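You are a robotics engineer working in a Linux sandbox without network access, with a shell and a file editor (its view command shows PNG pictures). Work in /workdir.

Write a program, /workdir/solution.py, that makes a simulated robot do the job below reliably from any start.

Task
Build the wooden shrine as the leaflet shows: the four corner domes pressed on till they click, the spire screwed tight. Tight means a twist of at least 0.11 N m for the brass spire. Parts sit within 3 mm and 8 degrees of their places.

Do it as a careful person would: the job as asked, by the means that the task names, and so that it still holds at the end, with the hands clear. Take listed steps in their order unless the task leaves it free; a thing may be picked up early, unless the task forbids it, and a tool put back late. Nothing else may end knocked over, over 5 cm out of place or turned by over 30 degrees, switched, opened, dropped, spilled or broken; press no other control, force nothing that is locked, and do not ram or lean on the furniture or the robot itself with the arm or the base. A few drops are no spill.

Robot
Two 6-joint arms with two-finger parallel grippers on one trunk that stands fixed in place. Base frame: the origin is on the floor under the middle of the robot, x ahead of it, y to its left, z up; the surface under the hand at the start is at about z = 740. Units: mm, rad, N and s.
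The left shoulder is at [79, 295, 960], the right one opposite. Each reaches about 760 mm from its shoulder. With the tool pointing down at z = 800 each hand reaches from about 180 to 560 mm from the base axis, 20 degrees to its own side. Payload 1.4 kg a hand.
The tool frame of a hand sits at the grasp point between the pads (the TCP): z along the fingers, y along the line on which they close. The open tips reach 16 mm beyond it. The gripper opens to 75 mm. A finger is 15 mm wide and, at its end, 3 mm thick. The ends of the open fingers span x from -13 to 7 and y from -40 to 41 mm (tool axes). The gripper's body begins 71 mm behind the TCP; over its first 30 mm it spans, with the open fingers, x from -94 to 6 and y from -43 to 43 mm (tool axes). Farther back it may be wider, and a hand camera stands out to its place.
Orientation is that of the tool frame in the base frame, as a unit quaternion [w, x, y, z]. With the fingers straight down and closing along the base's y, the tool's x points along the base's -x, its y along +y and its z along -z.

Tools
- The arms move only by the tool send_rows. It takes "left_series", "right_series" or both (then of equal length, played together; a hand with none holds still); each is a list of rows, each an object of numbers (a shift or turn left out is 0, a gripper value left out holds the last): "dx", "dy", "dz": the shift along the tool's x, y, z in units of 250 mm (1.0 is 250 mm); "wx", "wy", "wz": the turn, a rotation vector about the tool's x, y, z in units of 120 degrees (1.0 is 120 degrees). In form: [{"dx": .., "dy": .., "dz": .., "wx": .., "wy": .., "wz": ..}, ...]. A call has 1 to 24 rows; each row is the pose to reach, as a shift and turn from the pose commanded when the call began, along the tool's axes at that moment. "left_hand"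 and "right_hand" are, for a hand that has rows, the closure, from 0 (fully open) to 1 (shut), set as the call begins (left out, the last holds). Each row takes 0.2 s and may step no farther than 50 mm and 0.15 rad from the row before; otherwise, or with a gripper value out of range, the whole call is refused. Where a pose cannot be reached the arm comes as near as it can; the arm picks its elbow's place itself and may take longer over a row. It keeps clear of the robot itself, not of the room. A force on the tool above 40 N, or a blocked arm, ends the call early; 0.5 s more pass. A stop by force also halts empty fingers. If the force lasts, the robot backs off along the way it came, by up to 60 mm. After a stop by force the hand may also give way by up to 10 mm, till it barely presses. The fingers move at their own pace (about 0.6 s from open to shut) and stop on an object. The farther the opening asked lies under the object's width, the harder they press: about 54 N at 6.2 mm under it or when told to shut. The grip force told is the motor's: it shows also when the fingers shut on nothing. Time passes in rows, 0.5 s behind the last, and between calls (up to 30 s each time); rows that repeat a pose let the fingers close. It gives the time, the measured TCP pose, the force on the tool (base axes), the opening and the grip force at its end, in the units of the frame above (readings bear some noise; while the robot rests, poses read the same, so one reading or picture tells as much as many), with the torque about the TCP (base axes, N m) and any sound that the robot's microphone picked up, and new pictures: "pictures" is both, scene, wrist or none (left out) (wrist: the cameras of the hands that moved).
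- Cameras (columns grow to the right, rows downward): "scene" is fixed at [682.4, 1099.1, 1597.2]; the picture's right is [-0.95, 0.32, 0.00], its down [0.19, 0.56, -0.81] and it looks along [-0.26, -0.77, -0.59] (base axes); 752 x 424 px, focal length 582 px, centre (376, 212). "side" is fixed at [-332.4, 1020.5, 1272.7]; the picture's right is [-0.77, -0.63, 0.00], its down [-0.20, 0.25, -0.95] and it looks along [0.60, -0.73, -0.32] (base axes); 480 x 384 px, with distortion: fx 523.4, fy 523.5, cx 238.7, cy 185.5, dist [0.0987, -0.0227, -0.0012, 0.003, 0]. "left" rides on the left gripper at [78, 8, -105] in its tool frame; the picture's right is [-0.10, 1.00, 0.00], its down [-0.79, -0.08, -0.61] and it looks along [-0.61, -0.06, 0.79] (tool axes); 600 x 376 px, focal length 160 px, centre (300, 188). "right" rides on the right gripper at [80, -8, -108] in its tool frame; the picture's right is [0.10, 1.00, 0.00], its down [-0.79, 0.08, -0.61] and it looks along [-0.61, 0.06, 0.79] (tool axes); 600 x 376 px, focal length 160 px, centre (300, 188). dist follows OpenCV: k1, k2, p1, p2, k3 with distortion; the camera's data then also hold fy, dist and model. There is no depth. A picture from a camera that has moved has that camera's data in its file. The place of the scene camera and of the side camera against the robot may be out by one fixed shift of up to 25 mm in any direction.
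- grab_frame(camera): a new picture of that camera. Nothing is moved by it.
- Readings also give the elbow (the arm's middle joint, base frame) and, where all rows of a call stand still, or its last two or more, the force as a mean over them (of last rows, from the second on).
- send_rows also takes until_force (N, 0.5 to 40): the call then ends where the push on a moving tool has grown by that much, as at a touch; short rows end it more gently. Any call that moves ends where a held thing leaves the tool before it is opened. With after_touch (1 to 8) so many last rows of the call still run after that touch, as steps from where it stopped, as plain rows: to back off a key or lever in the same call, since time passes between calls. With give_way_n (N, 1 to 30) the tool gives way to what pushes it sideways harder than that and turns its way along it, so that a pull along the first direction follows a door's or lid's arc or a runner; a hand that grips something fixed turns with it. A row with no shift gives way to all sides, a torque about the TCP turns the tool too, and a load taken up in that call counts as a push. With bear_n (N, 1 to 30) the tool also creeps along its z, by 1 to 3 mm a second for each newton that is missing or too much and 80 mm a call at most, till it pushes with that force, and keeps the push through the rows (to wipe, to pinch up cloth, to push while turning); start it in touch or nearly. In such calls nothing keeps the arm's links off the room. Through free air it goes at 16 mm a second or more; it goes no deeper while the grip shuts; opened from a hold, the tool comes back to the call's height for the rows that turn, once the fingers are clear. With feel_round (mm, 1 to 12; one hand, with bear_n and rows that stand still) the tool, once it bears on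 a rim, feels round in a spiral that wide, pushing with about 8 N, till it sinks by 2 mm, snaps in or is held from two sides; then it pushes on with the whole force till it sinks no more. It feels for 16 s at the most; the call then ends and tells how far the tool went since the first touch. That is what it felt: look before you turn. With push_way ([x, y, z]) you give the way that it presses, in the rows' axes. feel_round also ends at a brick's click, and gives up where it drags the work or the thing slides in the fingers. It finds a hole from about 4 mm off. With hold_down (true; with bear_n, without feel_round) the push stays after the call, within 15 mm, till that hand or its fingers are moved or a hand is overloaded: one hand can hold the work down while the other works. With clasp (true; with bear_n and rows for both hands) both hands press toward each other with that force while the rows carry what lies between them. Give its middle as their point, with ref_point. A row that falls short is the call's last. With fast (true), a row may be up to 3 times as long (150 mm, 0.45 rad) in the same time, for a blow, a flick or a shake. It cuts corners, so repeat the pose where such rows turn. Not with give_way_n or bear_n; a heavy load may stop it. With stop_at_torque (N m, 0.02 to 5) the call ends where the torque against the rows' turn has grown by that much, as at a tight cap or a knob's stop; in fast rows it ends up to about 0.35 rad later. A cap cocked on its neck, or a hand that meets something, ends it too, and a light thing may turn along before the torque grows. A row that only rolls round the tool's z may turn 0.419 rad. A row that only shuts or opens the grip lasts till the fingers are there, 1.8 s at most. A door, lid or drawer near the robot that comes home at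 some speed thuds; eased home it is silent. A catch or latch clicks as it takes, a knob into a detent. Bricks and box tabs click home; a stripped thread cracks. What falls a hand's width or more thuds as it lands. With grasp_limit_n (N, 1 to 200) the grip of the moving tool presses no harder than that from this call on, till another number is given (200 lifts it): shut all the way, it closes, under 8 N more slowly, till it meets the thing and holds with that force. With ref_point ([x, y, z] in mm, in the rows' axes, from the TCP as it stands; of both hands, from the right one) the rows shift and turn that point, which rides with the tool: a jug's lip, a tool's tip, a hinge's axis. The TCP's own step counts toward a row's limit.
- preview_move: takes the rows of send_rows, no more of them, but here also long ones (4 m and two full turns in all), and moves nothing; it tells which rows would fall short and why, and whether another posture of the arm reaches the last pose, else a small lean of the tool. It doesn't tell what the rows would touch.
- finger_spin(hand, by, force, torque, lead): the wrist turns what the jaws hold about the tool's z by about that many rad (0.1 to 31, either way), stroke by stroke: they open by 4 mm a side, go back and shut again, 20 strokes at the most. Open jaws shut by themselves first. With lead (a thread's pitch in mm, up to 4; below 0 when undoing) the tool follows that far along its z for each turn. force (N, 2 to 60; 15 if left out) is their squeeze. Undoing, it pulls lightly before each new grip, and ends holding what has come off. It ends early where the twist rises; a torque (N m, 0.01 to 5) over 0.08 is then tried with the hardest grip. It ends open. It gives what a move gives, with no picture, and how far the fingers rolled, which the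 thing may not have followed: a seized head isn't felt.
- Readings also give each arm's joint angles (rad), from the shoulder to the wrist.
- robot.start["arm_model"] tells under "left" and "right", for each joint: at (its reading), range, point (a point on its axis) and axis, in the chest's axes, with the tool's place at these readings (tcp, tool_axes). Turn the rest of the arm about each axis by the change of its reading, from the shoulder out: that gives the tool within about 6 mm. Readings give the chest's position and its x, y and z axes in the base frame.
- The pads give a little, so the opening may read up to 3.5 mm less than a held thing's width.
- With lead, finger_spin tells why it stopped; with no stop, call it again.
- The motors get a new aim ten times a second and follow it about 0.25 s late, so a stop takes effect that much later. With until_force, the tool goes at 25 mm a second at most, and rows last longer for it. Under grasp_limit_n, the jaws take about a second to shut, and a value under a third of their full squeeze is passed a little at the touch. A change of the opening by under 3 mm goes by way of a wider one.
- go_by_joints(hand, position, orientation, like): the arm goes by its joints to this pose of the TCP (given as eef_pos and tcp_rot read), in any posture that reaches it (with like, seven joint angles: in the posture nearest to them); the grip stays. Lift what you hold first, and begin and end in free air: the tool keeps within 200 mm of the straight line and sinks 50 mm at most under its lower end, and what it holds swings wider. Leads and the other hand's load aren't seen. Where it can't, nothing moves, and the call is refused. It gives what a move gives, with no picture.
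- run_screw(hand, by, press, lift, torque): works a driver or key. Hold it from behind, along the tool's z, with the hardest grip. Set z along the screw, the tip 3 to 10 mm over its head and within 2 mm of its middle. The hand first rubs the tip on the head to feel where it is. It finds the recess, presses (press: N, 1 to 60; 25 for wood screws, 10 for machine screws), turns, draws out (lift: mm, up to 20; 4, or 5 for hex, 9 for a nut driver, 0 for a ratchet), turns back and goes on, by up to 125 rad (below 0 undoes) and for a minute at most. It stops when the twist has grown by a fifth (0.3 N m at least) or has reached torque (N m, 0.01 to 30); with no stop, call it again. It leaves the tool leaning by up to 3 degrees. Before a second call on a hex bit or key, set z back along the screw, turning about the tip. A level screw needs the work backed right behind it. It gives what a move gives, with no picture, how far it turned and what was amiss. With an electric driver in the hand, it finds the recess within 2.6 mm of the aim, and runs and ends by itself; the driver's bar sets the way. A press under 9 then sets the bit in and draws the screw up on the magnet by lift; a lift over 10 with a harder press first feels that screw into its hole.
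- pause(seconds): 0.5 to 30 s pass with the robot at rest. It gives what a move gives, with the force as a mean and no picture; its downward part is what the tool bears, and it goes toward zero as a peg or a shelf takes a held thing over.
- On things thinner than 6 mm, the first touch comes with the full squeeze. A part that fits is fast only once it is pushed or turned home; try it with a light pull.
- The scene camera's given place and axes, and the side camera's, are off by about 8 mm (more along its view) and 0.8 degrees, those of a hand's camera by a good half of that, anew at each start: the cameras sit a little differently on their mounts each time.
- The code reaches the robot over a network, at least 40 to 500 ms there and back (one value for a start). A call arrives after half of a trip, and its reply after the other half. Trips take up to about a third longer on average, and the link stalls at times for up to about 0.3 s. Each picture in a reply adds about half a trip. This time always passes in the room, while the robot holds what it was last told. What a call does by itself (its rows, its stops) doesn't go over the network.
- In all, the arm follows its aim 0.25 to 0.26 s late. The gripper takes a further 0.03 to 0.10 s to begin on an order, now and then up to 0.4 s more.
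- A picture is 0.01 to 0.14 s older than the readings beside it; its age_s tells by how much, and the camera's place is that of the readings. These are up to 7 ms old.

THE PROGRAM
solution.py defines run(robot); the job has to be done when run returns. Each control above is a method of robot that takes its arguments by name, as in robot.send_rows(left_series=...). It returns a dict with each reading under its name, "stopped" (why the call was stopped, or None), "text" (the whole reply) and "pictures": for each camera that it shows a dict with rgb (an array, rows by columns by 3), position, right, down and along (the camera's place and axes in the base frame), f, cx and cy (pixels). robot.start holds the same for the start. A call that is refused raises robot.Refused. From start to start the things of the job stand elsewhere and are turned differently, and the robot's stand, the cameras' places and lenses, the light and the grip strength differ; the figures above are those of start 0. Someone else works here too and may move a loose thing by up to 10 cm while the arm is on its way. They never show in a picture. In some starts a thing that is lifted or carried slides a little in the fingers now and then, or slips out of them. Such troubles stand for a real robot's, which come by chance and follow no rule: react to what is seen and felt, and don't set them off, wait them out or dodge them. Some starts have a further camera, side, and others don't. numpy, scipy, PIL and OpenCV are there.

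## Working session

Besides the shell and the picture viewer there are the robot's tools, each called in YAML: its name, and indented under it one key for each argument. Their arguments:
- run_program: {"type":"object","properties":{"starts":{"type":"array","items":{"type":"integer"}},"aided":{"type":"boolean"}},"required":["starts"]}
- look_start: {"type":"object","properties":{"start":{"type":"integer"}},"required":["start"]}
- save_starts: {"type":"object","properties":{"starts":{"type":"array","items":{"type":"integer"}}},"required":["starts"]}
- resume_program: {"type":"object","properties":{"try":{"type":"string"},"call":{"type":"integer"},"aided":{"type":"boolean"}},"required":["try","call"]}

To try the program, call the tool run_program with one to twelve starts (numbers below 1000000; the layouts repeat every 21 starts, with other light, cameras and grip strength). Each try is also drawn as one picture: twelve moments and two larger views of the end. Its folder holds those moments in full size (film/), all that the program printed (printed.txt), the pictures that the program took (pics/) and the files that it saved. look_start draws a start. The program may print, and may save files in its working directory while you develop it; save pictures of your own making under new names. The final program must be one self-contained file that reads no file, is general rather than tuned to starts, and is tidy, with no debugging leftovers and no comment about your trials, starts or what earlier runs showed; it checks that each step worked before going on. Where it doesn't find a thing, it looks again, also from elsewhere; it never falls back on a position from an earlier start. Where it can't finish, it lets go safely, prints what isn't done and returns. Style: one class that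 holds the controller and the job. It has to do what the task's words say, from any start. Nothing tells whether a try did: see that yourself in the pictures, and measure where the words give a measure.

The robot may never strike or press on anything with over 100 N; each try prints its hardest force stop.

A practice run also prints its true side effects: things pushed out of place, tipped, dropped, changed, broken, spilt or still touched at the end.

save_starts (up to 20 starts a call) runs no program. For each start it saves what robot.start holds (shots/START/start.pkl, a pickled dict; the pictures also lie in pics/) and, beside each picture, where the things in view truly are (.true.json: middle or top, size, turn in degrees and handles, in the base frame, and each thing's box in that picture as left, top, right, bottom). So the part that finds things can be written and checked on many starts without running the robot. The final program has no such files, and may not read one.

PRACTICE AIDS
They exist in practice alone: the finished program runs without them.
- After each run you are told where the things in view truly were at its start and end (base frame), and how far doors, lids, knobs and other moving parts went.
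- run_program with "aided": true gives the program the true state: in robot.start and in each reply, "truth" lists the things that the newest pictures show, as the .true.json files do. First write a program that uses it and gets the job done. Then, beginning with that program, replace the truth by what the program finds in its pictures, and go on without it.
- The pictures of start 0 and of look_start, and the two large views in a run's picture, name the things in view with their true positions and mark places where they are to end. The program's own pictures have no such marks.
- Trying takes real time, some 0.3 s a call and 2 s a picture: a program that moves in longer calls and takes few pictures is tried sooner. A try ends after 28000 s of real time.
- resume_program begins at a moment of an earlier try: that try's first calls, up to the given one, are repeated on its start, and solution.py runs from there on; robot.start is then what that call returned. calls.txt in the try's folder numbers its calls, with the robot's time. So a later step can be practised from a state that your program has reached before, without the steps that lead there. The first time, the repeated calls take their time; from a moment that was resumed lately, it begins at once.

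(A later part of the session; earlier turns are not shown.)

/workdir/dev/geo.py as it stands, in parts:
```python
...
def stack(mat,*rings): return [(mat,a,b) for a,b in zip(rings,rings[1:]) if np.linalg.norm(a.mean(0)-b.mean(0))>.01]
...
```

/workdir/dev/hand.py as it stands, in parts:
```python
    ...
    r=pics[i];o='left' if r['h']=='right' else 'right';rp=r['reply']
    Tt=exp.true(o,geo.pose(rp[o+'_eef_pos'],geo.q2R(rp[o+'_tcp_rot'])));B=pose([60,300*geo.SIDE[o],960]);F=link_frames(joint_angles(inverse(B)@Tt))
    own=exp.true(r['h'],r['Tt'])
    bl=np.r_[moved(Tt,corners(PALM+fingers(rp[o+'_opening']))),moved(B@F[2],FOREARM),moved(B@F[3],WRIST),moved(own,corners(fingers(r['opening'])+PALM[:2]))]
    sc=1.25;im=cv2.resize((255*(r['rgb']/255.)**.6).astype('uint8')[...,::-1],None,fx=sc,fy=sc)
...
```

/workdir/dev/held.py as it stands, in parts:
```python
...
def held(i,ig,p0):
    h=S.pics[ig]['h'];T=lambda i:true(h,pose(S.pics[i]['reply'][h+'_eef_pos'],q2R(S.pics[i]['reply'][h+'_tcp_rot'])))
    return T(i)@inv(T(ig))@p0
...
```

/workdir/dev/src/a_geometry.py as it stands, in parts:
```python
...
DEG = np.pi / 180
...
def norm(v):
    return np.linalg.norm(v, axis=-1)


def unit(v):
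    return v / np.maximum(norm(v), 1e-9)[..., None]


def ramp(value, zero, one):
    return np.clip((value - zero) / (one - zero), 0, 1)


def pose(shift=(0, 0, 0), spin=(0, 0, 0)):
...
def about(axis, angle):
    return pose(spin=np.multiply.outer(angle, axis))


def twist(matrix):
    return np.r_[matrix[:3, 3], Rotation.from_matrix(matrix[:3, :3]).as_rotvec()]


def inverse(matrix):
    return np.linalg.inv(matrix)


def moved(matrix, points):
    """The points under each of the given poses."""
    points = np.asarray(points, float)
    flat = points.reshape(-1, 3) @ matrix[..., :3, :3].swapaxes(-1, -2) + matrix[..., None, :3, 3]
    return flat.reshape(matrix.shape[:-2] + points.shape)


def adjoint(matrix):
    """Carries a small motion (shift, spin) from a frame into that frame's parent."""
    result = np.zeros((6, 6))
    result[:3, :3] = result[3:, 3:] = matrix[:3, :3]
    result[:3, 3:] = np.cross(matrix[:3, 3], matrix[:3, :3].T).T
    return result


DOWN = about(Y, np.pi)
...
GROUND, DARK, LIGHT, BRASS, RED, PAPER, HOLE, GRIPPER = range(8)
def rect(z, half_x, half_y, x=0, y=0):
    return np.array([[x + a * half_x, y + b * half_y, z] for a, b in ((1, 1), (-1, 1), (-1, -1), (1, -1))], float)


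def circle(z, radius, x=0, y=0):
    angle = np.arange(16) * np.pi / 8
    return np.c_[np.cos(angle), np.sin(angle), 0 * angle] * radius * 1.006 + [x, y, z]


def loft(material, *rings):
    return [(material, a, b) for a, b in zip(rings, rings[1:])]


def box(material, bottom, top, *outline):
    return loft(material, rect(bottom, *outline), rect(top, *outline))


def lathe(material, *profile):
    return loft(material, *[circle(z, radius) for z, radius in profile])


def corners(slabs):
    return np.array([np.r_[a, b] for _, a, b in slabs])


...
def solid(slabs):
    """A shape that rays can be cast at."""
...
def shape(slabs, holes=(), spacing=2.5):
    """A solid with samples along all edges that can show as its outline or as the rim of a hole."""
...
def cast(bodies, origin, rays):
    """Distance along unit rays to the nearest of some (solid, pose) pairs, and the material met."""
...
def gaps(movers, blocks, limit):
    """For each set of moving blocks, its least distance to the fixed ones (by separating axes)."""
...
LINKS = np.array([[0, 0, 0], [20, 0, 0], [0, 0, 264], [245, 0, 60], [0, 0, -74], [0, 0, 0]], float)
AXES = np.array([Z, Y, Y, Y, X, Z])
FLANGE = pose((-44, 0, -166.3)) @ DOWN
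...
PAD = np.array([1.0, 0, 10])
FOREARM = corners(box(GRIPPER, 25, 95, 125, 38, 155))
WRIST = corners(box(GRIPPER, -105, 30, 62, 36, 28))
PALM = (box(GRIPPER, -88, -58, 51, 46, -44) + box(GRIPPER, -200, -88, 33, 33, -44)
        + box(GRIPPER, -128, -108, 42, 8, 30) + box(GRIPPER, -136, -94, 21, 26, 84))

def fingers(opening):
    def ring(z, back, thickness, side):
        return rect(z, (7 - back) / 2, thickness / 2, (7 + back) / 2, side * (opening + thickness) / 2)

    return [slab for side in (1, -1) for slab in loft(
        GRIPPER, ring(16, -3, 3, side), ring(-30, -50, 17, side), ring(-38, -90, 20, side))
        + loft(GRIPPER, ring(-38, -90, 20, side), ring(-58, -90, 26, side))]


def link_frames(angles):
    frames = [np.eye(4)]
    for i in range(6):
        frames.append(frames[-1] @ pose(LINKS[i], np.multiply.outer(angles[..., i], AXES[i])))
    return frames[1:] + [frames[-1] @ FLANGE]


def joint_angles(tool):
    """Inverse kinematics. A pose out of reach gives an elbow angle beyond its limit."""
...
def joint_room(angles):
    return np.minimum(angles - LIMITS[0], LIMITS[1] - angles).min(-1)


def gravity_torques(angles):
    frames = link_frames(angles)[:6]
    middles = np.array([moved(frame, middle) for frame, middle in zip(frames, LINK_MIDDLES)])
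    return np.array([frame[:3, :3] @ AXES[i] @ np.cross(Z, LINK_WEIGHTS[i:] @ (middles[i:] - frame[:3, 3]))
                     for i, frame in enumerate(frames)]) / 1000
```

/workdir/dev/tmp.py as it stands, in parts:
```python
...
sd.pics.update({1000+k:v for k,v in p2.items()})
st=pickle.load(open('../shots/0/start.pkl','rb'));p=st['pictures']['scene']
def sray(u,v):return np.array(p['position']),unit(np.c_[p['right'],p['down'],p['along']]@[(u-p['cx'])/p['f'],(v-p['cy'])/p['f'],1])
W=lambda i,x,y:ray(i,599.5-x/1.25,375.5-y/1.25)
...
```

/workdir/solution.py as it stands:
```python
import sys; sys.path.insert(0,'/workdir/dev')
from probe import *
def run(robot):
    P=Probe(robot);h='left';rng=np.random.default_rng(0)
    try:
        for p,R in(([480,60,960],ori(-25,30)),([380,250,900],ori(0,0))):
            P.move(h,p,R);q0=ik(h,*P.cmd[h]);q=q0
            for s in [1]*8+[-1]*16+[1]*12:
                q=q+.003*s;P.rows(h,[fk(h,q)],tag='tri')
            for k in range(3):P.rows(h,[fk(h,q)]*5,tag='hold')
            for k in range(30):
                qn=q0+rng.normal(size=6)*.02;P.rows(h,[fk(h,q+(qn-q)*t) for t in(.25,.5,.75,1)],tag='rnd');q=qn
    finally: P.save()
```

View /workdir/v/a.png

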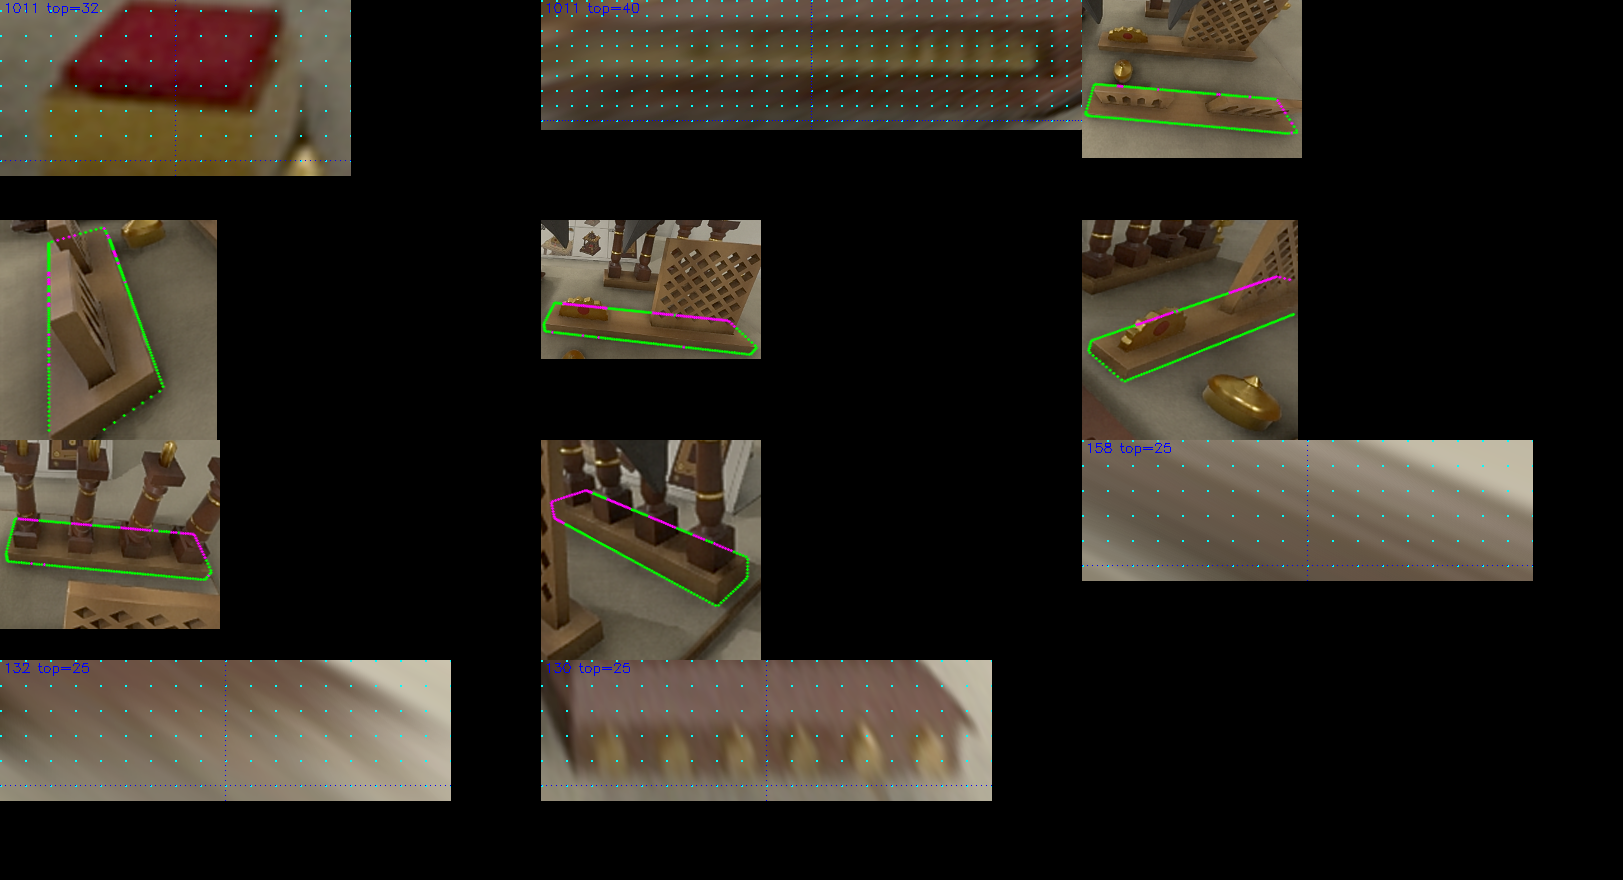

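```bash
cd /workdir/dev/src && python3 - <<'EOF'
s=open('a_geometry.py').read()
s=s.replace("box(GRIPPER, -136, -94, 21, 26, 84))","box(GRIPPER, -132, -98, 17, 22, 85))")
s=s.replace("ring(16, -3, 3, side), ring(-30, -50, 17, side), ring(-38, -90, 20, side))\n        + loft(GRIPPER, ring(-38, -90, 20, side), ring(-58, -90, 26, side))]","ring(16, -3, 3, side), ring(-31, -51, 17.5, side))\n        + loft(GRIPPER, ring(-31, -90, 17.5, side), ring(-70, -92, 33, side))]")
open('a_geometry.py','w').write(s)
EOF
cat > b_parts.py <<'EOF'


# The kit.

TABLE = 740
BOARD_HALF, BOARD_HEIGHT = np.array([160, 400]), 9
TABLE_REACH = np.array([[-220, -605], [420, 590]])
ROOM = corners(box(GROUND, -60, 0, 450, 900, 230, 280) + box(GROUND, -60, 900, 900, 50, 0, -660))
BENCH = corners(box(GROUND, 800, 890, 150, 490, -15) + box(GROUND, 890, 1700, 45, 45))
ROUND = 24


def kind(name, material, body, blocks, symmetry=1, pinches=(), rests=()):
    """A sort of part. A pinch is (point, widths along x and y, cost); a rest is a way that can point down."""
    grasps = []
    for number, (point, widths, cost) in enumerate(pinches):
        for step, lean in product(range(0, ROUND, 1 if symmetry == ROUND else 6), range(-180, 180, 10)):
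            width = widths[step % 12 != 6]
            if width:
                hold = pose(point, Z * step * 15 * DEG) @ about(Y, -lean * DEG) @ DOWN @ pose(-PAD)
                grasps.append((hold, width, cost, (number, step % (ROUND // symmetry), lean)))
    holds, widths, costs, families = zip(*grasps) if grasps else ((), (), (), ())
    poses = []
    for down in (-Z, *rests):
        rest = pose(spin=Rotation.align_vectors([-Z], [down])[0].as_rotvec())
        poses.append(pose(-np.r_[moved(rest, body.middle)[:2], moved(rest, body.points)[:, 2].min()]) @ rest)
    return Record(name=name, material=material, shape=body, blocks=corners(blocks), symmetry=symmetry, rests=poses,
                  holds=np.array(holds), widths=np.array(widths), costs=np.array(costs, float),
                  families=np.unique(families, axis=0, return_inverse=True)[1].ravel())


def turned_kind(name, profile, pinch_height, rests):
    radius = max(r for _, r in profile)
    return kind(name, BRASS, shape(lathe(BRASS, *profile), spacing=2), box(BRASS, 0, profile[-1][0], radius, radius),
                ROUND, [(Z * pinch_height, (2 * radius, 2 * radius), 0)], rests)


def plate_kind(name, half, height, spots):
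    slabs = box(LIGHT, 0, height, 3, half)
    return kind(name, LIGHT, shape(slabs), slabs, 2, [((0, y, z), (6, 0), cost) for y, z, cost in spots], [X])


def tier_kind(name, a, b):
    body = shape(box(DARK, 0, 12, a - 1.4, b - 1.4) + box(DARK, 12, 13, a, b)
                 + loft(DARK, rect(13, a, b), rect(20, a - 6.2, b - 8.3)), [rect(20, 6.4, 6.4)], 2)
    return kind(name, DARK, body, box(DARK, 0, 20, a, b), 1, [(Z * 12, (2 * a, 2 * b * (b < 33)), 0)], [Z])


POSTS = [(63, 58), (63, -58), (-31, 58), (-31, -58)]
RACKS = box(LIGHT, 9, 22, 13, 100, -30, -245.5) + box(LIGHT, 9, 22, 13, 112, 45, -245.5) \
    + box(LIGHT, 9, 25, 16, 96, 125, -295.5)
SHEET = loft(PAPER, rect(0, 1, 210), rect(262, 1, 210, 152))
ROOF_SLABS = box(LIGHT, 0, 12, 67, 78) + box(DARK, 12, 70, 6, 6)

BOARD = kind('board', LIGHT, shape(RACKS, spacing=4), RACKS + box(GROUND, 0, BOARD_HEIGHT, *BOARD_HALF))
LEAFLET = kind('leaflet', PAPER, shape(SHEET, spacing=8), SHEET + box(PAPER, 0, 40, 80, 200, 110))
PLINTH = kind(
    'plinth', DARK,
    shape(box(DARK, 13, 34, 84, 82) + box(DARK, 9, 13, 89, 87),
          [rect(34, 6.7, 6.7, *post) for post in POSTS] + [rect(34, 3.3, 45.4, 63), rect(34, 20.5, 25.5, 18)]
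          + [ring for y in (58, -58) for ring in (rect(34, 33.4, 3.3, 16, y), circle(34, 9.5, -66, y))], 3.5),
    box(DARK, 13, 34, 84, 82) + box(DARK, 0, 13, 89, 87))
ROOF = kind(
    'roof', LIGHT,
    shape(ROOF_SLABS + lathe(BRASS, (70, 2.5), (84, 2.5)),
          [circle(12, 4.5, x - 16, y) for x, y in POSTS] + [rect(12, 2.75, 29.4, -54)], 3),
    ROOF_SLABS + box(BRASS, 70, 84, 3, 3), 1, [(Z * 42, (12, 12), 0), (Z * 58, (12, 12), 0.2)])
PILLAR = kind(
    'pillar', DARK,
    shape(box(DARK, 0, 12, 6.3, 6.3) + box(DARK, 12, 35, 11, 11) + box(DARK, 117.3, 127.3, 11, 11)
          + lathe(DARK, (35, 8.5), (41.5, 7.1), (48, 8.9), (101, 6.8), (104, 8.8), (108.6, 6.9), (117.3, 10.2))
          + lathe(BRASS, (127.3, 4), (148, 4))),
    box(DARK, 0, 127, 11, 11) + box(BRASS, 127, 148, 4, 4), 4, [(Z * 123, (22, 22), 0)], [X])
SEAT = kind(
    'seat', RED,
    shape(box(BRASS, 0, 18.2, 20, 25) + loft(RED, rect(18.2, 18, 23), rect(22.7, 18, 23), rect(26, 15.6, 20))),
    box(RED, 0, 26, 20, 25), 2, [(Z * 15, (40, 50), 0)], [X, Y, Z])
CREST = kind(
    'crest', BRASS,
    shape(loft(BRASS, *[rect(z, 2.5, half) for z, half in ((0, 29), (13, 29), (24, 22), (32, 12), (35, 2))])),
    box(BRASS, 0, 35, 2.5, 29), 1, [(Z * 22, (5, 0), 0)], [X, -X])
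SCREEN = plate_kind('back screen', 45, 112, [(0, 100, 0), (32, 100, 0.3), (-32, 100, 0.3)])
RAILING = plate_kind('railing', 33, 48, [(0, 39, 0), (22, 39, 0.5), (-22, 39, 0.5)])
LAMP = turned_kind('lamp', [(0, 9), (8.2, 9), (11, 3.9), (17.2, 5.3), (23.6, 3.9), (28.2, 10.4), (36.5, 10.5)],
                   30, [X - 0.04 * Z, Z])
DOME = turned_kind('dome', [(0, 10.8), (6, 10.8), (10.8, 11.7), (16.5, 10.4), (23, 2.5), (26, 2.9), (30.7, 0.3)],
                   12, [X - 0.08 * Z])
SPIRE = turned_kind('spire', [(0, 12), (2, 12), (5, 8), (9.8, 12.8), (19, 13), (26, 6.8), (27, 8.5), (31.5, 3.7),
                              (42, 0.5)], 13, [X - 0.06 * Z])
TIERS = [tier_kind('large tier', 28.5, 40), tier_kind('middle tier', 23, 32), tier_kind('small tier', 17.5, 24)]

# The leaflet's steps: part, what it goes on, its place there, how deep it goes in, and its slot in the racks.
STEPS = (
    [(SEAT, PLINTH, pose((18, 0, 31)), 3, None), (SCREEN, PLINTH, pose((63, 0, 24)), 10, (45, -300, 12))]
    + [(RAILING, PLINTH, pose((16, y, 24), Z * np.pi / 2), 10, (-30, slot, 12)) for y, slot in ((58, -191), (-58, -299))]
    + [(LAMP, PLINTH, pose((-66, y, 31)), 3, None) for y in (58, -58)]
    + [(PILLAR, PLINTH, pose((x, y, 22)), 12, (125, -217 - 52 * i, 13)) for i, (x, y) in enumerate(POSTS)]
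    + [(ROOF, PLINTH, pose((16, 0, 149)), 21, None)]
    + [(DOME, ROOF, pose((x - 16, y, 12)), 9, None) for x, y in POSTS]
    + [(tier, ROOF, pose(Z * z), 70 - z, None) for tier, z in zip(TIERS, (12, 32, 52))]
    + [(SPIRE, ROOF, pose(Z * 75), 9, None), (CREST, ROOF, pose((-54, 0, 4)), 8, (45, -175, 14))])
EOF
cat > c_vision.py <<'EOF'


# Pictures. A view holds a picture, its colour maps, the camera's pose and the bodies known to be in it.

def project(view, spots):
    return spots[..., :2] / np.maximum(spots[..., 2:], 1) * view.focal + view.centre


def sight_lines(view, pixels):
    return unit(np.c_[(pixels - view.centre) / view.focal, np.ones(len(pixels))]) @ view.camera[:3, :3].T


def sample(image, pixels, mode=cv2.INTER_LINEAR):
    return cv2.remap(image, pixels.astype(np.float32), None, mode).astype(np.float32)


def colour_maps(rgb, ground):
    """How much each pixel looks like each material, given the colour of the bare table."""
    logs = np.log(cv2.GaussianBlur(rgb * (ground.mean() / ground).astype(np.float32), (0, 0), 0.7) + 5)
    red, yellow = logs[..., 0] - logs[..., 1], logs[..., 1] - logs[..., 2]
    hue = np.degrees(np.arctan2(yellow, red))
    coloured = np.maximum(ramp(red, 0.06, 0.18), ramp(yellow, 0.18, 0.4))
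    cushion = ramp(red, 0.6, 0.9) * ramp(hue, 15, 5)
    maps = {DARK: coloured * ramp(hue, 56, 40) * (1 - cushion), LIGHT: coloured * ramp(hue, 26, 40) * ramp(hue, 74, 64),
            BRASS: coloured * ramp(hue, 58, 68), RED: cushion, PAPER: ramp(yellow, -0.03, -0.12) * (1 - coloured)}
    return {material: (255 * share).astype(np.uint8) for material, share in maps.items()}


def outline(view, body, place, skip=None):
    """The edge samples of a body that show in a view, with their outward normals in the picture."""
    edges, relative = body.edges, inverse(view.camera) @ place
    spots = moved(relative, edges.point)
    pixels, sight = project(view, spots), unit(spots) @ relative[:3, :3]
    first, second = (sight * edges.first).sum(1), (sight * edges.second).sum(1)
    keep = np.where(edges.material == HOLE, first < -0.2, first * second < 0) & (spots[:, 2] > 20)
    keep &= (np.abs(pixels - view.centre) < view.centre - 5).all(1)
    spots, pixels, material = spots[keep], pixels[keep], edges.material[keep]
    hole, depth = material == HOLE, norm(spots)
    normals = np.cross(sight[keep], edges.run[keep])
    normals *= np.sign((normals * (edges.second[keep] + edges.first[keep] * ~hole[:, None])).sum(1))[:, None]
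    normals = unit((normals @ relative[:3, :3].T)[:, :2])
    lengths = norm(project(view, spots + edges.run[keep] @ relative[:3, :3].T) - pixels)
    rays = sight_lines(view, np.concatenate([pixels + normals * offset for offset in (0.1, 1.5, -1.5)]))
    own = cast([(body, place)], view.camera[:3, 3], rays)
    other = cast([pair for index, pair in view.bodies.items() if index != skip], view.camera[:3, 3], rays)
    behind = np.where(own[0] < other[0], own[1], other[1]).reshape(3, -1)[1]
    own, other = own[0].reshape(3, -1) - depth, other[0].reshape(3, -1) - depth
    keep = np.where(hole, own[0] > -2, (own[0] > 1) & (own[1] > 0)) & (other.min(0) > -6) & (other[0] > -1)
    alike = behind == material
    return Record(spot=spots[keep], pixel=pixels[keep], normal=normals[keep], material=material[keep],
                  alike=alike[keep], weight=(np.minimum(lengths, 3) * np.where(alike, 0.3, 1))[keep], relative=relative)


def likeness(view, edges, pixels):
    """For a row of pixels per edge sample, how much they look like that sample's material."""
    result = np.zeros(pixels.shape[:2], np.float32)
    for material in set(edges.material) - {HOLE}:
        result[edges.material == material] = sample(view.maps[material], pixels[edges.material == material]) / 255
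    return result


def edge_hits(view, edges, reach):
    """Offsets and strengths of the brightness steps that lie across each edge sample."""
    offsets = np.arange(-np.ceil(reach) - 2.5, np.ceil(reach) + 2.6, 0.5)
    pixels = edges.pixel[:, None] + offsets[:, None] * edges.normal[:, None]
    along, image = edges.normal[:, None, ::-1] * [0.7, -0.7], view.rgb.astype(np.float32)
    profile = sum(sample(image, pixels + side * along, cv2.INTER_CUBIC) for side in (-1, 0, 1)) / 3
    steps, hole = profile[:, 2:] - profile[:, :-2], (edges.material == HOLE)[:, None]
    steps = np.where(hole, np.maximum(steps.sum(2), 0) / 1.7, norm(steps))
    before, peak, after = steps[:, 3:-5], steps[:, 4:-4], steps[:, 5:-3]
    colour = likeness(view, edges, pixels)
    inside, outside = np.maximum(colour[:, :-10], colour[:, 2:-8]), colour[:, 9:-1]
    fitting = np.where(hole, 1, np.where(edges.alike[:, None], inside, ramp(inside - outside * 0.75, 0, 0.5)))
    strength = np.tanh(peak / (profile[:, 5:-5].mean(2) * 0.17 + 4)) ** 2 * fitting * (peak >= before) * (peak > after)
    shift = 0.25 * (before - after) / np.minimum(before - 2 * peak + after, -1e-6)
    return offsets[5:-5] + np.clip(shift, -0.25, 0.25), strength


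def fit(views, body, start, spread, skip=None):
    """Moves a body from its expected pose, within a covariance, till its outline meets the pictures' edges.

    The score is the share of the outline that is met, the size its length in pixels. A seventh unknown
    takes up the little by which all edges show too far out or in.
    """
    prior = np.eye(7) / 0.25 ** 2
    prior[:6, :6] = inverse(spread)
    state, reach = np.zeros(7), None
    while True:
        place = start @ pose(state[:3], state[3:6])
        seen = [(view, outline(view, body, place, skip)) for view in views]
        seen = [(view, edges) for view, edges in seen if len(edges.weight) > 3]
        if not seen:
            return Record(place=start, score=0, size=0)
        rows = []
        for view, edges in seen:
            push = np.c_[edges.normal, -(edges.normal * edges.spot[:, :2]).sum(1) / edges.spot[:, 2]]
            push = push * view.focal / edges.spot[:, 2:] @ edges.relative[:3, :3]
            rows.append(np.c_[push, np.cross(moved(inverse(edges.relative), edges.spot), push), np.ones(len(push))])
        rows, length = np.concatenate(rows), np.concatenate([edges.weight for _, edges in seen])
        if reach is None:
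            reach = np.clip(2.5 * np.sqrt((rows[:, :6] @ spread * rows[:, :6]).sum(1).max()), 2.5, 20)
        offsets, strength = map(np.concatenate, zip(*[edge_hits(view, edges, reach) for view, edges in seen]))
        step, each = np.r_[np.zeros(6), state[6]], np.arange(len(rows))
        state[6] = 0
        for blur in np.geomspace(reach * 0.8, max(reach * 0.2, 0.8), 6):
            match = strength / (1 + ((offsets - (rows @ step)[:, None]) / blur) ** 2) ** 2
            best = match.argmax(1)
            weighted = rows.T * match[each, best] * length / blur ** 2 * 2
            information = weighted @ rows
            step = np.linalg.solve(information + prior, weighted @ offsets[each, best] - prior @ state)
        state += step
        if reach <= 2.5:
            break
        reach = max(reach / 2.2, 2.5)
    met = (strength * np.exp(-(offsets - (rows @ step)[:, None]) ** 2)).max(1)
    information = information[:6, :6] - np.outer(information[6, :6], information[6, :6]) / (information + prior)[6, 6]
    return Record(place=start @ pose(state[:3], state[3:6]), change=state[:6], information=information,
                  score=met @ length / length.sum(), size=length.sum(), surprise=state @ prior @ state)


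def sweep(views, body, place, reach, skip=None):
    """Slides a body over a grid and gives the pose at which its outline best parts its colour from the rest."""
    line = np.linspace(-reach, reach, 21)
    shifts = np.array(list(product(line, line, [0])))
    total, size = np.zeros(len(shifts)), 20
    for view in views:
        edges = outline(view, body, place, skip)
        if len(edges.weight):
            pixels = project(view, edges.spot[:, None] + shifts @ view.camera[:3, :3])
            across = (edges.normal * (1 + 0.06 * reach * view.focal / edges.spot[:, 2:]))[:, None]
            weight = edges.weight * (edges.material != HOLE)
            total += weight @ (likeness(view, edges, pixels - across) - likeness(view, edges, pixels + across))
            size += weight.sum()
    return total.max() / size, pose(shifts[total.argmax()]) @ place


def spread_about(frame, shift, spin):
    """The covariance of a pose that is unsure by so many mm and degrees along the axes of a frame."""
    carry = adjoint(frame) * np.r_[np.broadcast_to(shift, 3), np.broadcast_to(spin, 3) * DEG]
    return carry @ carry.T


def level_spread(body, place, shift, spin):
    """The same about the body's middle, with the room's axes."""
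    return spread_about(inverse(place) @ pose(moved(place, body.middle)), shift, spin)


def open_sight(view, height, skip=None):
    """A mask of the pixels through which a level plane is seen past all known bodies."""
    mask = np.full(view.rgb.shape[:2], 255, np.uint8)
    for index, (body, place) in view.bodies.items():
        relative = inverse(view.camera) @ place
        for hull in body.hulls if index != skip else ():
            spots = moved(relative, hull)
            if spots[:, 2].max() > 20 and moved(place, hull)[:, 2].max() > height:
                ring = cv2.convexHull(np.clip(project(view, spots), -2e4, 2e4).round().astype(np.int32))
                cv2.fillConvexPoly(mask, ring, 0)
    return cv2.erode(mask, np.ones((5, 5), np.uint8))


def stains(views, materials, height, size, area, skip=None):
    """Places on a level plane where most views show a patch of these materials that no known body explains."""
    cell = size / 5
    grid = np.stack(np.meshgrid(*[np.arange(low, high, cell) for low, high in area.T], [height], indexing='ij'), -1)
    colour, weight = 0, 1e-3
    for view in views:
        spots = moved(inverse(view.camera), grid[:, :, 0])
        pixels = project(view, spots)
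        share = sample(open_sight(view, height - 12, skip), pixels) / 255 * ramp(norm(spots), 650, 200)
        colour = colour + share * np.max([sample(view.maps[m], pixels) for m in materials], 0) / 255
        weight = weight + share
    colour = colour / (weight + 0.1)
    response = cv2.GaussianBlur(colour, (0, 0), 1.5) - cv2.GaussianBlur(colour, (0, 0), 6)
    peaks = np.argwhere((response == cv2.dilate(response, np.ones((7, 7), np.uint8))) & (response > 0.12))
    return [grid[i, j, 0] for i, j in sorted(peaks, key=lambda peak: -response[tuple(peak)])]
EOF
cat > d_core.py <<'EOF'


# What the filter holds for an arm: each link's misplacement, the joints' sag and play, and the camera's mount.
LINK_ERRORS, SAG, BACKLASH, PLAY, MOUNT = slice(0, 36), slice(36, 42), slice(42, 48), slice(48, 54), slice(54, 60)
PLAY_SPREAD = np.array([0.12, 0.035, 0.035, 0.05, 0.05, 0.05]) * DEG
ARM_SPREAD = np.concatenate(
    [np.r_[10, 4, 4, DEG, DEG, DEG]]
    + [np.r_[1.2, 1.2, 1.2, (0.25 + axis * offset) * DEG] for axis, offset in zip(AXES[1:], (1, 1, 3, 3, 3))]
    + [np.array([0.01, 0.05, 0.05, 0.5, 0.8, 0.8]) * DEG, np.full(6, 0.08 * DEG), PLAY_SPREAD,
       np.r_[4, 4, 9, np.full(3, 0.45 * DEG)]])
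ROW_KEYS, ROW_UNITS = ('dx', 'dy', 'dz', 'wx', 'wy', 'wz'), np.repeat([250, 120 * DEG], 3)
TUCKED = np.array([0, -0.15, -0.05, -0.15, 0, 0])
STANDOFF = pose(-50 * Z)


class ShrineBuilder:
    """The controller and the job. A step that goes wrong raises RuntimeError and is taken up again."""

    def __init__(self, robot):
        self.robot = robot
        self.things = []
        self.views = []
        self.sounds = []
        self.arms = [self.new_arm('left', 1, 0), self.new_arm('right', -1, len(ARM_SPREAD))]
        self.plinth, self.board, self.leaflet = (self.new_thing(sort) for sort in (PLINTH, BOARD, LEAFLET))
        self.parts = [self.new_thing(step[0]) for step in STEPS]
        self.roof = next(part for part in self.parts if part.kind is ROOF)
        self.steps = [Record(kind=sort, base=self.roof if base is ROOF else self.plinth, goal=goal, depth=depth,
                             part=None, done=False) for sort, base, goal, depth, _ in STEPS]
        self.covariance = np.diag(np.r_[ARM_SPREAD, ARM_SPREAD, np.ones(6 * len(self.things))] ** 2)
        self.unknown_height = 190
        self.read(robot.start)
        for arm in self.arms:
            picture = robot.start['pictures'][arm.name]
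            axes = np.transpose([picture[key] for key in ('right', 'down', 'along')])
            arm.aim = arm.reading
            arm.mount = inverse(arm.reading) @ pose(picture['position'], Rotation.from_matrix(axes).as_rotvec())

    @staticmethod
    def new_arm(name, side, index):
        return Record(name=name, side=side, index=index, shoulder=pose((60, 300 * side, 960)), held=None,
                      errors=np.zeros(len(ARM_SPREAD)), settled=np.zeros(6), ground=None)

    def new_thing(self, sort):
        thing = Record(index=2 * len(ARM_SPREAD) + 6 * len(self.things), kind=sort, parent=None, local=None,
                       faced=sort not in TIERS)
        self.things.append(thing)
        return thing

    # Where things are.

    def chain(self, arm, angles):
        """The true pose of the tool at these joint readings, and how it hangs on the filter's state."""
        torques = gravity_torques(angles)
        leaning = np.tanh(torques / 0.05)
        angles = angles + arm.errors[SAG] * torques + arm.errors[BACKLASH] * leaning + arm.errors[PLAY]
        errors = arm.errors[LINK_ERRORS].reshape(6, 6)
        frame, links = arm.shoulder, []
        for link, joint in zip(pose(LINKS + errors[:, :3], errors[:, 3:]), pose(spin=AXES * angles[:, None])):
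            links.append(adjoint(frame @ link))
            frame = frame @ link @ joint
        joints = np.transpose([link[:, 3:] @ axis for link, axis in zip(links, AXES)])
        slopes = np.zeros((6, len(self.covariance)))
        slopes[:, arm.index:arm.index + PLAY.stop] = np.hstack(links + [joints * torques, joints * leaning, joints])
        return frame @ FLANGE, slopes

    def tool(self, arm):
        return self.chain(arm, arm.angles)[0]

    def camera(self, arm, angles):
        place, slopes = self.chain(arm, angles)
        place = place @ arm.mount @ pose(*arm.errors[MOUNT].reshape(2, 3))
        slopes[:, arm.index:][:, MOUNT] = adjoint(place)
        return place, slopes

    def locate(self, thing):
        if thing is None:
            return np.eye(4), np.zeros((6, len(self.covariance)))
        if thing in self.arms:
            return self.chain(thing, thing.angles)
        place, slopes = self.locate(thing.parent)
        place = place @ thing.local
        slopes[:, thing.index:thing.index + 6] = adjoint(place)
        return place, slopes

    def place(self, thing):
        return self.locate(thing)[0]

    def middle(self, thing):
        return moved(self.place(thing), thing.kind.shape.middle)

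    def known(self):
        return [thing for thing in self.things if thing.local is not None]

    def assume(self, thing, parent, local, spread):
        """Starts the estimate of a thing afresh, as a pose on a hand, on another thing or in the room."""
        own = slice(thing.index, thing.index + 6)
        thing.parent, thing.local = parent, local
        self.covariance[own] = self.covariance[:, own] = 0
        self.covariance[own, own] = spread

    def doubt(self, thing, spread):
        own = slice(thing.index, thing.index + 6)
        self.covariance[own, own] += spread

    def leeway(self, thing):
        """The ways in which a thing may have moved unseen: by sliding in the fingers, or by a nudge."""
        if thing.parent in self.arms:
            return spread_about(inverse(thing.local) @ pose(PAD), (4, 0.5, 4), (1.5, 6, 1.5))
        if thing in (self.plinth, self.board, self.roof):
            return level_spread(thing.kind.shape, self.place(thing), (5, 5, 0.5), (0.4, 0.4, 2.5))
        return spread_about(np.eye(4), 3.5, 5)

    def settle(self, arm, angles):
        """The joints' play is forgotten as the arm moves."""
        keep = np.exp(-norm(angles - arm.settled) / np.array([0.03, 0.15, 0.15, 0.15, 0.15, 0.15]))
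        own = np.arange(arm.index + PLAY.start, arm.index + PLAY.stop)
        arm.settled = angles
        arm.errors[PLAY] *= keep
        self.covariance[own] *= keep[:, None]
        self.covariance[:, own] *= keep
        self.covariance[own, own] += (1 - keep ** 2) * PLAY_SPREAD ** 2

    def refresh(self, view):
        """Brings a view's camera pose and bodies up to what is known now."""
        self.settle(view.arm, view.angles)
        view.camera = self.camera(view.arm, view.angles)[0]
        view.bodies = {thing.index: (thing.kind.shape, self.place(thing)) for thing in self.known()}
        view.bodies[view.arm.index] = (view.hand, self.chain(view.arm, view.angles)[0])
        return view

    def track(self, view, thing, guess=None):
        """Fits a thing in a view and feeds the filter. Gives the fit's score, or None if too little of it shows."""
        self.refresh(view)
        body = thing.kind.shape
        place, slopes = self.locate(thing)
        slopes = adjoint(inverse(place)) @ (slopes - self.camera(view.arm, view.angles)[1])
        distance = norm(moved(place, body.middle) - view.camera[:3, 3])
        spread = slopes @ self.covariance @ slopes.T + spread_about(pose(body.middle), distance / 900, 0.12)
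        start = place if guess is None else guess
        found = fit([view], body, start, spread, thing.index)
        if found.size < 25:
            return None
        if found.score < 0.6 or found.surprise > 20:
            leeway = self.leeway(thing)
            other = fit([view], body, start, spread + leeway, thing.index)
            if other.score > max(0.5, found.score + (0.12 if found.surprise < 30 else -0.02)) and other.size > 25:
                self.doubt(thing, leeway)
                found, spread = other, spread + leeway
        if found.score > 0.4:
            change = twist(inverse(place) @ found.place)
            left = inverse(inverse(spread) + found.information) + np.diag(np.repeat([1, 1e-5], 3)) * (0.04 * norm(change)) ** 2
            gain = self.covariance @ slopes.T @ inverse(spread)
            self.covariance -= gain @ (spread - left) @ gain.T
            self.covariance = (self.covariance + self.covariance.T) / 2
            change = gain @ change
            for arm in self.arms:
                arm.errors += change[arm.index:arm.index + len(ARM_SPREAD)]
            for each in self.known():
                each.local = each.local @ pose(*change[each.index:each.index + 6].reshape(2, 3))
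        return found.score

    # Looking.

    def snap(self, arm):
        picture = self.send(arm, [arm.aim], pictures='wrist')['pictures'][arm.name]
        view = self.refresh(Record(arm=arm, angles=arm.angles, rgb=np.asarray(picture['rgb']), focal=picture['f'],
                                   centre=np.array([picture['cx'], picture['cy']]) - 0.5,
                                   hand=solid(PALM[:2] + fingers(arm.opening - 2) + fingers(arm.opening + 4))))
        pixels = np.mgrid[4:view.rgb.shape[1]:12, 4:view.rgb.shape[0]:12].reshape(2, -1).T
        rays, eye = sight_lines(view, pixels), view.camera[:3, 3]
        spots = eye + rays * (eye[2] - TABLE) / np.maximum(-rays[:, 2:], 1e-3)
        bare = np.isinf(cast(view.bodies.values(), eye, rays)[0]) & self.on_table(spots)
        if bare.sum() > 60 or arm.ground is None:
            colours = cv2.blur(view.rgb, (5, 5))[pixels[bare, 1], pixels[bare, 0]] + 1.0
            arm.ground = np.median(colours / colours[:, 1:2], 0)
        view.maps = colour_maps(view.rgb, arm.ground)
        return view

    def look(self, arm, *things):
        """Takes a picture, updates the big things and the given ones, and gives the scores of the latter."""
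        view = self.snap(arm)
        scores = {}
        for thing in (self.plinth, self.board, self.roof, *things):
            if thing.local is not None and thing.index not in scores:
                self.doubt(thing, self.leeway(thing) * 0.02 ** 2)
                if thing in things or norm(self.middle(thing) - view.camera[:3, 3]) < 520:
                    scores[thing.index] = self.track(view, thing)
        self.views = self.views[-30:] + [self.refresh(view)]
        return [scores[thing.index] for thing in things]

    def on_table(self, spots, margin=0):
        if self.board.local is None:
            return (np.abs(spots[..., :2] - [500, -50]) < [250, 480]).all(-1)
        spots = moved(inverse(self.board.local), spots)[..., :2]
        return ((spots > TABLE_REACH[0] + margin) & (spots < TABLE_REACH[1] - margin)).all(-1)

    def beyond_board(self, spots):
        return (np.abs(moved(inverse(self.board.local), spots)[..., :2]) - BOARD_HALF).max(-1)

    # Moving.

    def read(self, reply):
        for arm in self.arms:
            spin = Rotation.from_quat(np.roll(reply[arm.name + '_tcp_rot'], -1)).as_rotvec()
            arm.reading = pose(reply[arm.name + '_eef_pos'], spin)
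            arm.angles = joint_angles(inverse(arm.shoulder) @ arm.reading)
            arm.opening = reply[arm.name + '_opening']
            arm.torque = np.array(reply[arm.name + '_torque'])
        self.sounds += [line for line in reply['text'].splitlines() if line.startswith('heard')]

    def send(self, arm, aims, opening=None, **options):
        """Sends the arm through poses given as it reads them."""
        if opening is not None:
            options[arm.name + '_hand'] = float(np.clip(1 - opening / 75, 0, 1))
        for start in range(0, len(aims), 24):
            chunk = aims[start:start + 24]
            rows = [dict(zip(ROW_KEYS, (twist(inverse(arm.aim) @ aim) / ROW_UNITS).tolist())) for aim in chunk]
            try:
                reply = self.robot.send_rows(**{arm.name + '_series': rows}, **options)
            except self.robot.Refused as refusal:
                raise RuntimeError(f'a move was refused: {refusal}') from refusal
            self.read(reply)
            arm.aim = arm.reading if reply['stopped'] else chunk[-1]
            if reply['stopped']:
                raise RuntimeError(reply['stopped'])
        return reply

    def grip(self, arm, opening, force=200):
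        self.send(arm, [arm.aim] * 2, opening, grasp_limit_n=force)

    def glide(self, arm, aim, pace=12):
        """Takes the aim along a straight line, by so many mm a row."""
        way = twist(inverse(arm.aim) @ aim)
        count = int(max(norm(way[:3]) / pace, norm(way[3:]) / 0.1)) + 1
        shares = np.arange(1, count + 1)[:, None] / count
        self.send(arm, arm.aim @ pose(way[:3] * shares, way[3:] * shares))

    def readings_for(self, arm, tool):
        """The pose that the arm reads when its tool truly is at the given one."""
        reading = arm.shoulder @ link_frames(self.angles_for(arm, tool))[-1]
        for _ in range(3):
            reading = reading @ inverse(self.chain(arm, joint_angles(inverse(arm.shoulder) @ reading))[0]) @ tool
        return reading

    def steer(self, arm, tool, point=PAD, within=0.7, tries=4):
        """Goes straight to a pose and corrects till a point that rides on the tool is where it should be."""
        wanted = self.readings_for(arm, tool)
        if norm(wanted[:3, 3] - arm.reading[:3, 3]) > 6:
            self.glide(arm, wanted)
        for _ in range(tries):
            miss = twist(pose(-point) @ inverse(arm.reading) @ wanted @ pose(point))
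            if norm(arm.reading[:3, :3] @ miss[:3] * [1, 1, 0.6]) < within and norm(miss[3:]) < within * DEG:
                break
            self.glide(arm, arm.aim @ pose(point + 0.85 * miss[:3], 0.7 * miss[3:]) @ pose(-point))

    @staticmethod
    def rough_model(arm):
        """The shoulder's true pose and the offsets of the joints, which is all that planning needs."""
        errors = arm.errors[LINK_ERRORS].reshape(6, 6)
        return arm.shoulder @ pose(errors[0, :3], errors[0, 3:]), np.r_[0, (errors[1:, 3:] * AXES[1:]).sum(1)]

    def angles_for(self, arm, tools):
        shoulder, offsets = self.rough_model(arm)
        return joint_angles(inverse(shoulder) @ tools) - offsets

    def arm_blocks(self, arm, angles, opening):
        """The blocks that the arm and its load fill, for each of some postures."""
        shoulder, offsets = self.rough_model(arm)
        frames = [shoulder @ frame for frame in link_frames(angles + offsets)]
        jaws = corners(fingers(0))
        apart = np.multiply.outer(np.broadcast_to(opening, len(angles)), Y / 2)
        blocks = [moved(frames[2], FOREARM), moved(frames[3], WRIST), moved(frames[6], corners(PALM)),
                  moved(frames[6] @ pose(apart), jaws[:2]), moved(frames[6] @ pose(-apart), jaws[2:])]
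        if arm.held:
            blocks.append(moved(frames[6] @ arm.held.local, arm.held.kind.blocks))
        return np.concatenate(blocks, 1)

    def obstacles(self, *skipped):
        blocks = [BENCH] + [moved(self.place(thing), thing.kind.blocks) for thing in self.known()
                            if thing not in skipped and thing.parent not in self.arms]
        if self.board.local is not None:
            blocks.append(moved(self.board.local, ROOM))
        else:
            blocks.append(corners(box(GROUND, 0, 2000, 900, 50, 0, -610) + box(GROUND, 0, 1030, 100, 900, 760)))
        if self.unknown_height:
            blocks.append(corners(box(GROUND, 0, TABLE + self.unknown_height, 400, 900, 600)))
        return np.concatenate(blocks)

    def route(self, arm, goal, opening):
        """Postures that lead to the goal with room to spare, by way of raised or drawn-in ones if need be."""
        other = self.arms[arm is self.arms[0]]
        blocks = np.concatenate([self.obstacles(), self.arm_blocks(other, other.angles[None], other.opening)[0]])
        ends = np.array([arm.angles, goal])
        bodies = self.arm_blocks(arm, ends, opening)
        room = gaps(bodies, blocks, 40)
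        checked = {}

        def free(a, b):
            key = a.tobytes() + b.tobytes()
            if key not in checked:
                path = self.arm_blocks(arm, np.linspace(a, b, int(np.abs(b - a).max() / 0.03) + 2), opening)
                away = [norm(path - body).max((1, 2)) for body in bodies]
                need = np.min([gap - 0.3 * abs(gap) - 1 + 0.12 * way for gap, way in zip(room, away)], 0)
                checked[key] = (gaps(path, blocks, 25) >= np.minimum(need, 22)).all()
            return checked[key]

        def stops(angles):
            tucked = np.r_[angles[0], TUCKED[1:5], angles[5]]
            raised = joint_angles(pose(np.outer([30, 70, 120, 180], Z)) @ link_frames(angles)[-1])
            options = [angles, *raised[joint_room(raised) > 0.05]]
            return options + [start + (tucked - start) * share for start in options[::2] for share in (0.2, 0.5, 1, 1.3)]

        paths = [np.array([ends[0], a, b, ends[1]]) for a in stops(ends[0]) for b in stops(ends[1])]
        for path in sorted(paths, key=lambda path: norm(np.diff(path, axis=0) * [2, 2, 2, 1, 1, 1]).sum()):
            if joint_room(path[1:]).min() > 0 and free(*path[:2]) and free(*path[2:]) and free(*path[1:3]):
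                return path
        raise RuntimeError('no free way for the arm')

    def swing(self, arm, goal, opening=None):
        path = self.route(arm, goal, max(arm.opening, opening or 0))
        if norm(arm.aim[:3, 3] - arm.reading[:3, 3]) > 25:
            arm.aim = arm.reading
        path[0] = joint_angles(inverse(arm.shoulder) @ arm.aim)
        aims = []
        for a, b in zip(path, path[1:]):
            tools = link_frames(np.linspace(a, b, 9))[-1]
            ways = np.array([twist(inverse(here) @ there) for here, there in zip(tools, tools[1:])])
            count = int(8 * max(norm(ways[:, :3]).max() / 30, norm(ways[:, 3:]).max() / 0.095)) + 1
            shares = np.arange(1, count + 1) / count
            shares -= np.sin(2 * np.pi * shares) * 0.07
            aims.extend(arm.shoulder @ link_frames(a + np.outer(shares, b - a))[-1])
        self.send(arm, aims, opening)

    def park(self, arm):
        rest = TUCKED + [0.3 * arm.side, 0, 0, 0, 0, 0]
        if norm(arm.angles - rest) > 0.1:
            self.swing(arm, rest)

    def travel(self, arm, tool, opening=None):
        self.park(self.arms[arm is self.arms[0]])
        self.swing(arm, joint_angles(inverse(arm.shoulder) @ self.readings_for(arm, tool)), opening)

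    def face(self, point, distance, way, thing=None):
        """Brings a free hand's camera to where it sees a point, as nearly from the given way as it can."""
        sight = np.array([-0.17, 0, 0.985])
        yaws, leans, reaches = np.array(list(product(range(-180, 180, 15), range(-10, 80, 10), (1, 1.2, 1.5, 2)))).T
        turns = pose(point, np.outer(yaws * DEG, Z)) @ about(Y, -leans * DEG) @ DOWN
        bodies = [(each.kind.shape, self.place(each)) for each in self.known() if each is not thing]
        back = -turns[:, :3, :3] @ sight
        hidden = sum(np.isfinite(cast(bodies, point + shift, back)[0]) for shift in 10 * np.array([X, Y, -X, -Y]))
        options = []
        for arm in self.arms:
            tools = turns @ pose(-arm.mount[:3, 3] - np.outer(reaches * distance, sight))
            angles = self.angles_for(arm, tools)
            costs = 3 * norm(back - unit(way)) + 3 * reaches + 0.7 * hidden + 0.25 * norm(angles - arm.angles)
            best = [i for i in np.argsort(costs) if joint_room(angles[i]) > 0.1 and not arm.held][:120]
            if best:
                clear = gaps(self.arm_blocks(arm, angles[best], 75), self.obstacles(), 30) > 20
                options += [(costs[i], arm, tools[i]) for i in np.array(best)[clear][:1]]
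        if not options:
            raise RuntimeError('no place to look from')
        _, arm, tool = min(options, key=lambda option: option[0])
        self.travel(arm, tool, 75)
        return arm
EOF
cd .. && cat > build.py <<'EOF'
import glob,sys
src=''.join(open(f).read() for f in sorted(glob.glob('/workdir/dev/src/*.py')))
open('/workdir/dev/shrine.py','w').write(src)
if len(sys.argv)>1:open('/workdir/solution.py','w').write(src)
EOF
python3 build.py && time python3 -c "import shrine"
```

```text
real	0m2.485s
user	0m1.219s
sys	0m0.120s
```

```bash
cd /workdir/dev && cat > rec.py <<'EOF'
import pickle,cv2,numpy as np,time
class Recorder:
    def __init__(s,robot):
        s.r=robot;s.start=robot.start;s.Refused=robot.Refused;s.f=open('log.pkl','wb');s.n=0;s.put({},robot.start);s.last=robot.start
    def put(s,a,r):
        r=dict(r);r['pictures']={k:{**p,'rgb':cv2.imencode('.png',np.asarray(p['rgb']),[cv2.IMWRITE_PNG_COMPRESSION,1])[1]} for k,p in (r.get('pictures') or {}).items()}
        pickle.dump((a,r),s.f);s.f.flush()
    def send_rows(s,**a):
        s.n+=1;s.last=r=s.r.send_rows(**a);s.put(a,r);return r
    def grab_frame(s,**a):
        s.n+=1;r=s.r.grab_frame(**a);s.put(a,r);return r
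def load(run):
    f=open(f'/workdir/runs/{run}/log.pkl','rb');out=[]
    try:
        while 1:out.append(pickle.load(f))
    except (EOFError,pickle.UnpicklingError):return out
def dec(r):
    r=dict(r);r['pictures']={k:{**p,'rgb':cv2.imdecode(p['rgb'],1)} for k,p in r['pictures'].items()};return r
class Replay:
    class Refused(Exception):pass
    def __init__(s,run):s.log=load(run);s.n=0;s.start=s.last=dec(s.log[0][1])
    def send_rows(s,**a):
        s.n+=1
        if s.n>=len(s.log):raise SystemExit('log ends')
        b,r=s.log[s.n]
        if set(a)!=set(b):raise SystemExit(f'diverged at {s.n} {set(a)} {set(b)}')
        s.last=dec(r);return s.last
    grab_frame=send_rows
EOF
cat > ../solution.py <<'EOF'
import os;os.environ['OPENBLAS_NUM_THREADS']='1'
import sys; sys.path.insert(0,'/workdir/dev')
from shrine import *
from rec import *
def run(robot):
    b=ShrineBuilder(Recorder(robot));t=time.time()
    for k,(y,x) in enumerate([(-460,320),(-460,580),(-270,580),(-270,320),(-80,320),(-80,520),(20,520),(20,320),(190,320),(190,600),(380,600),(380,320)]):
        try:
            arm=b.face(np.array([x,y,TABLE]),340,np.array([-.15 if x<400 else -.5,.25*(-1)**k,1]))
            b.snap(arm);print(arm.name,arm.reading[:3,3].round(),arm.angles.round(1),file=open('out.txt','a'))
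        except RuntimeError as e:print(k,e)
    print(round(t)%10000,round(time.time()-t),round(time.process_time()))
EOF
```

```text
(no output)
```

run_program:
  starts: [16]
  aided: true

```text
start 16: the program ran to its end; ended at 86 s after 30 calls; force stops 0; side effects: none; picture: runs/016_start16/film.png
truly, at the start (base frame, mm): shrine plinth middle [479.0, -10.0, 766.0], turned -90.0 degrees; red shrine seat middle [478.0, -472.0, 753.0], turned 170.0 degrees; fretted back screen middle [495.0, -310.0, 808.0], turned -90.0 degrees; side railing middle [420.0, -201.0, 776.0], turned -90.0 degrees; small shrine lamp middle [336.0, -325.0, 767.0], turned -17.0 degrees; side railing middle [420.0, -309.0, 776.0], turned -90.0 degrees; small shrine lamp middle [388.0, -211.0, 767.0], turned 72.0 degrees; shrine pillar middle [575.0, -227.0, 827.0], turned -90.0 degrees; shrine pillar middle [575.0, -279.0, 827.0], turned -90.0 degrees; shrine pillar middle [575.0, -331.0, 827.0], turned -90.0 degrees; shrine pillar middle [575.0, -383.0, 827.0], turned -90.0 degrees; shrine roof middle [338.0, 326.0, 791.0], turned -24.0 degrees; large tower tier middle [562.0, 372.0, 759.0], turned 77.0 degrees; middle tower tier middle [600.0, 265.0, 759.0], turned 8.0 degrees; small tower tier middle [297.0, 50.0, 759.0], turned -96.0 degrees; brass arch crest middle [495.0, -185.0, 772.0], turned -90.0 degrees
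truly, at the end (base frame, mm): shrine plinth middle [479.0, -10.0, 766.0], turned -90.0 degrees; red shrine seat middle [478.0, -472.0, 753.0], turned 170.0 degrees; fretted back screen middle [495.0, -310.0, 808.0], turned -90.0 degrees; side railing middle [420.0, -201.0, 776.0], turned -90.0 degrees; small shrine lamp middle [336.0, -325.0, 767.0], turned -17.0 degrees; side railing middle [420.0, -309.0, 776.0], turned -90.0 degrees; small shrine lamp middle [388.0, -211.0, 767.0], turned 72.0 degrees; shrine pillar middle [575.0, -227.0, 827.0], turned -90.0 degrees; shrine pillar middle [575.0, -279.0, 827.0], turned -90.0 degrees; shrine pillar middle [575.0, -331.0, 827.0], turned -90.0 degrees; shrine pillar middle [575.0, -383.0, 827.0], turned -90.0 degrees; shrine roof middle [338.0, 326.0, 791.0], turned -24.0 degrees; large tower tier middle [562.0, 372.0, 759.0], turned 77.0 degrees; middle tower tier middle [600.0, 265.0, 759.0], turned 8.0 degrees; small tower tier middle [297.0, 50.0, 759.0], turned -96.0 degrees; brass arch crest middle [495.0, -185.0, 772.0], turned -90.0 degrees
5108 63 3
```

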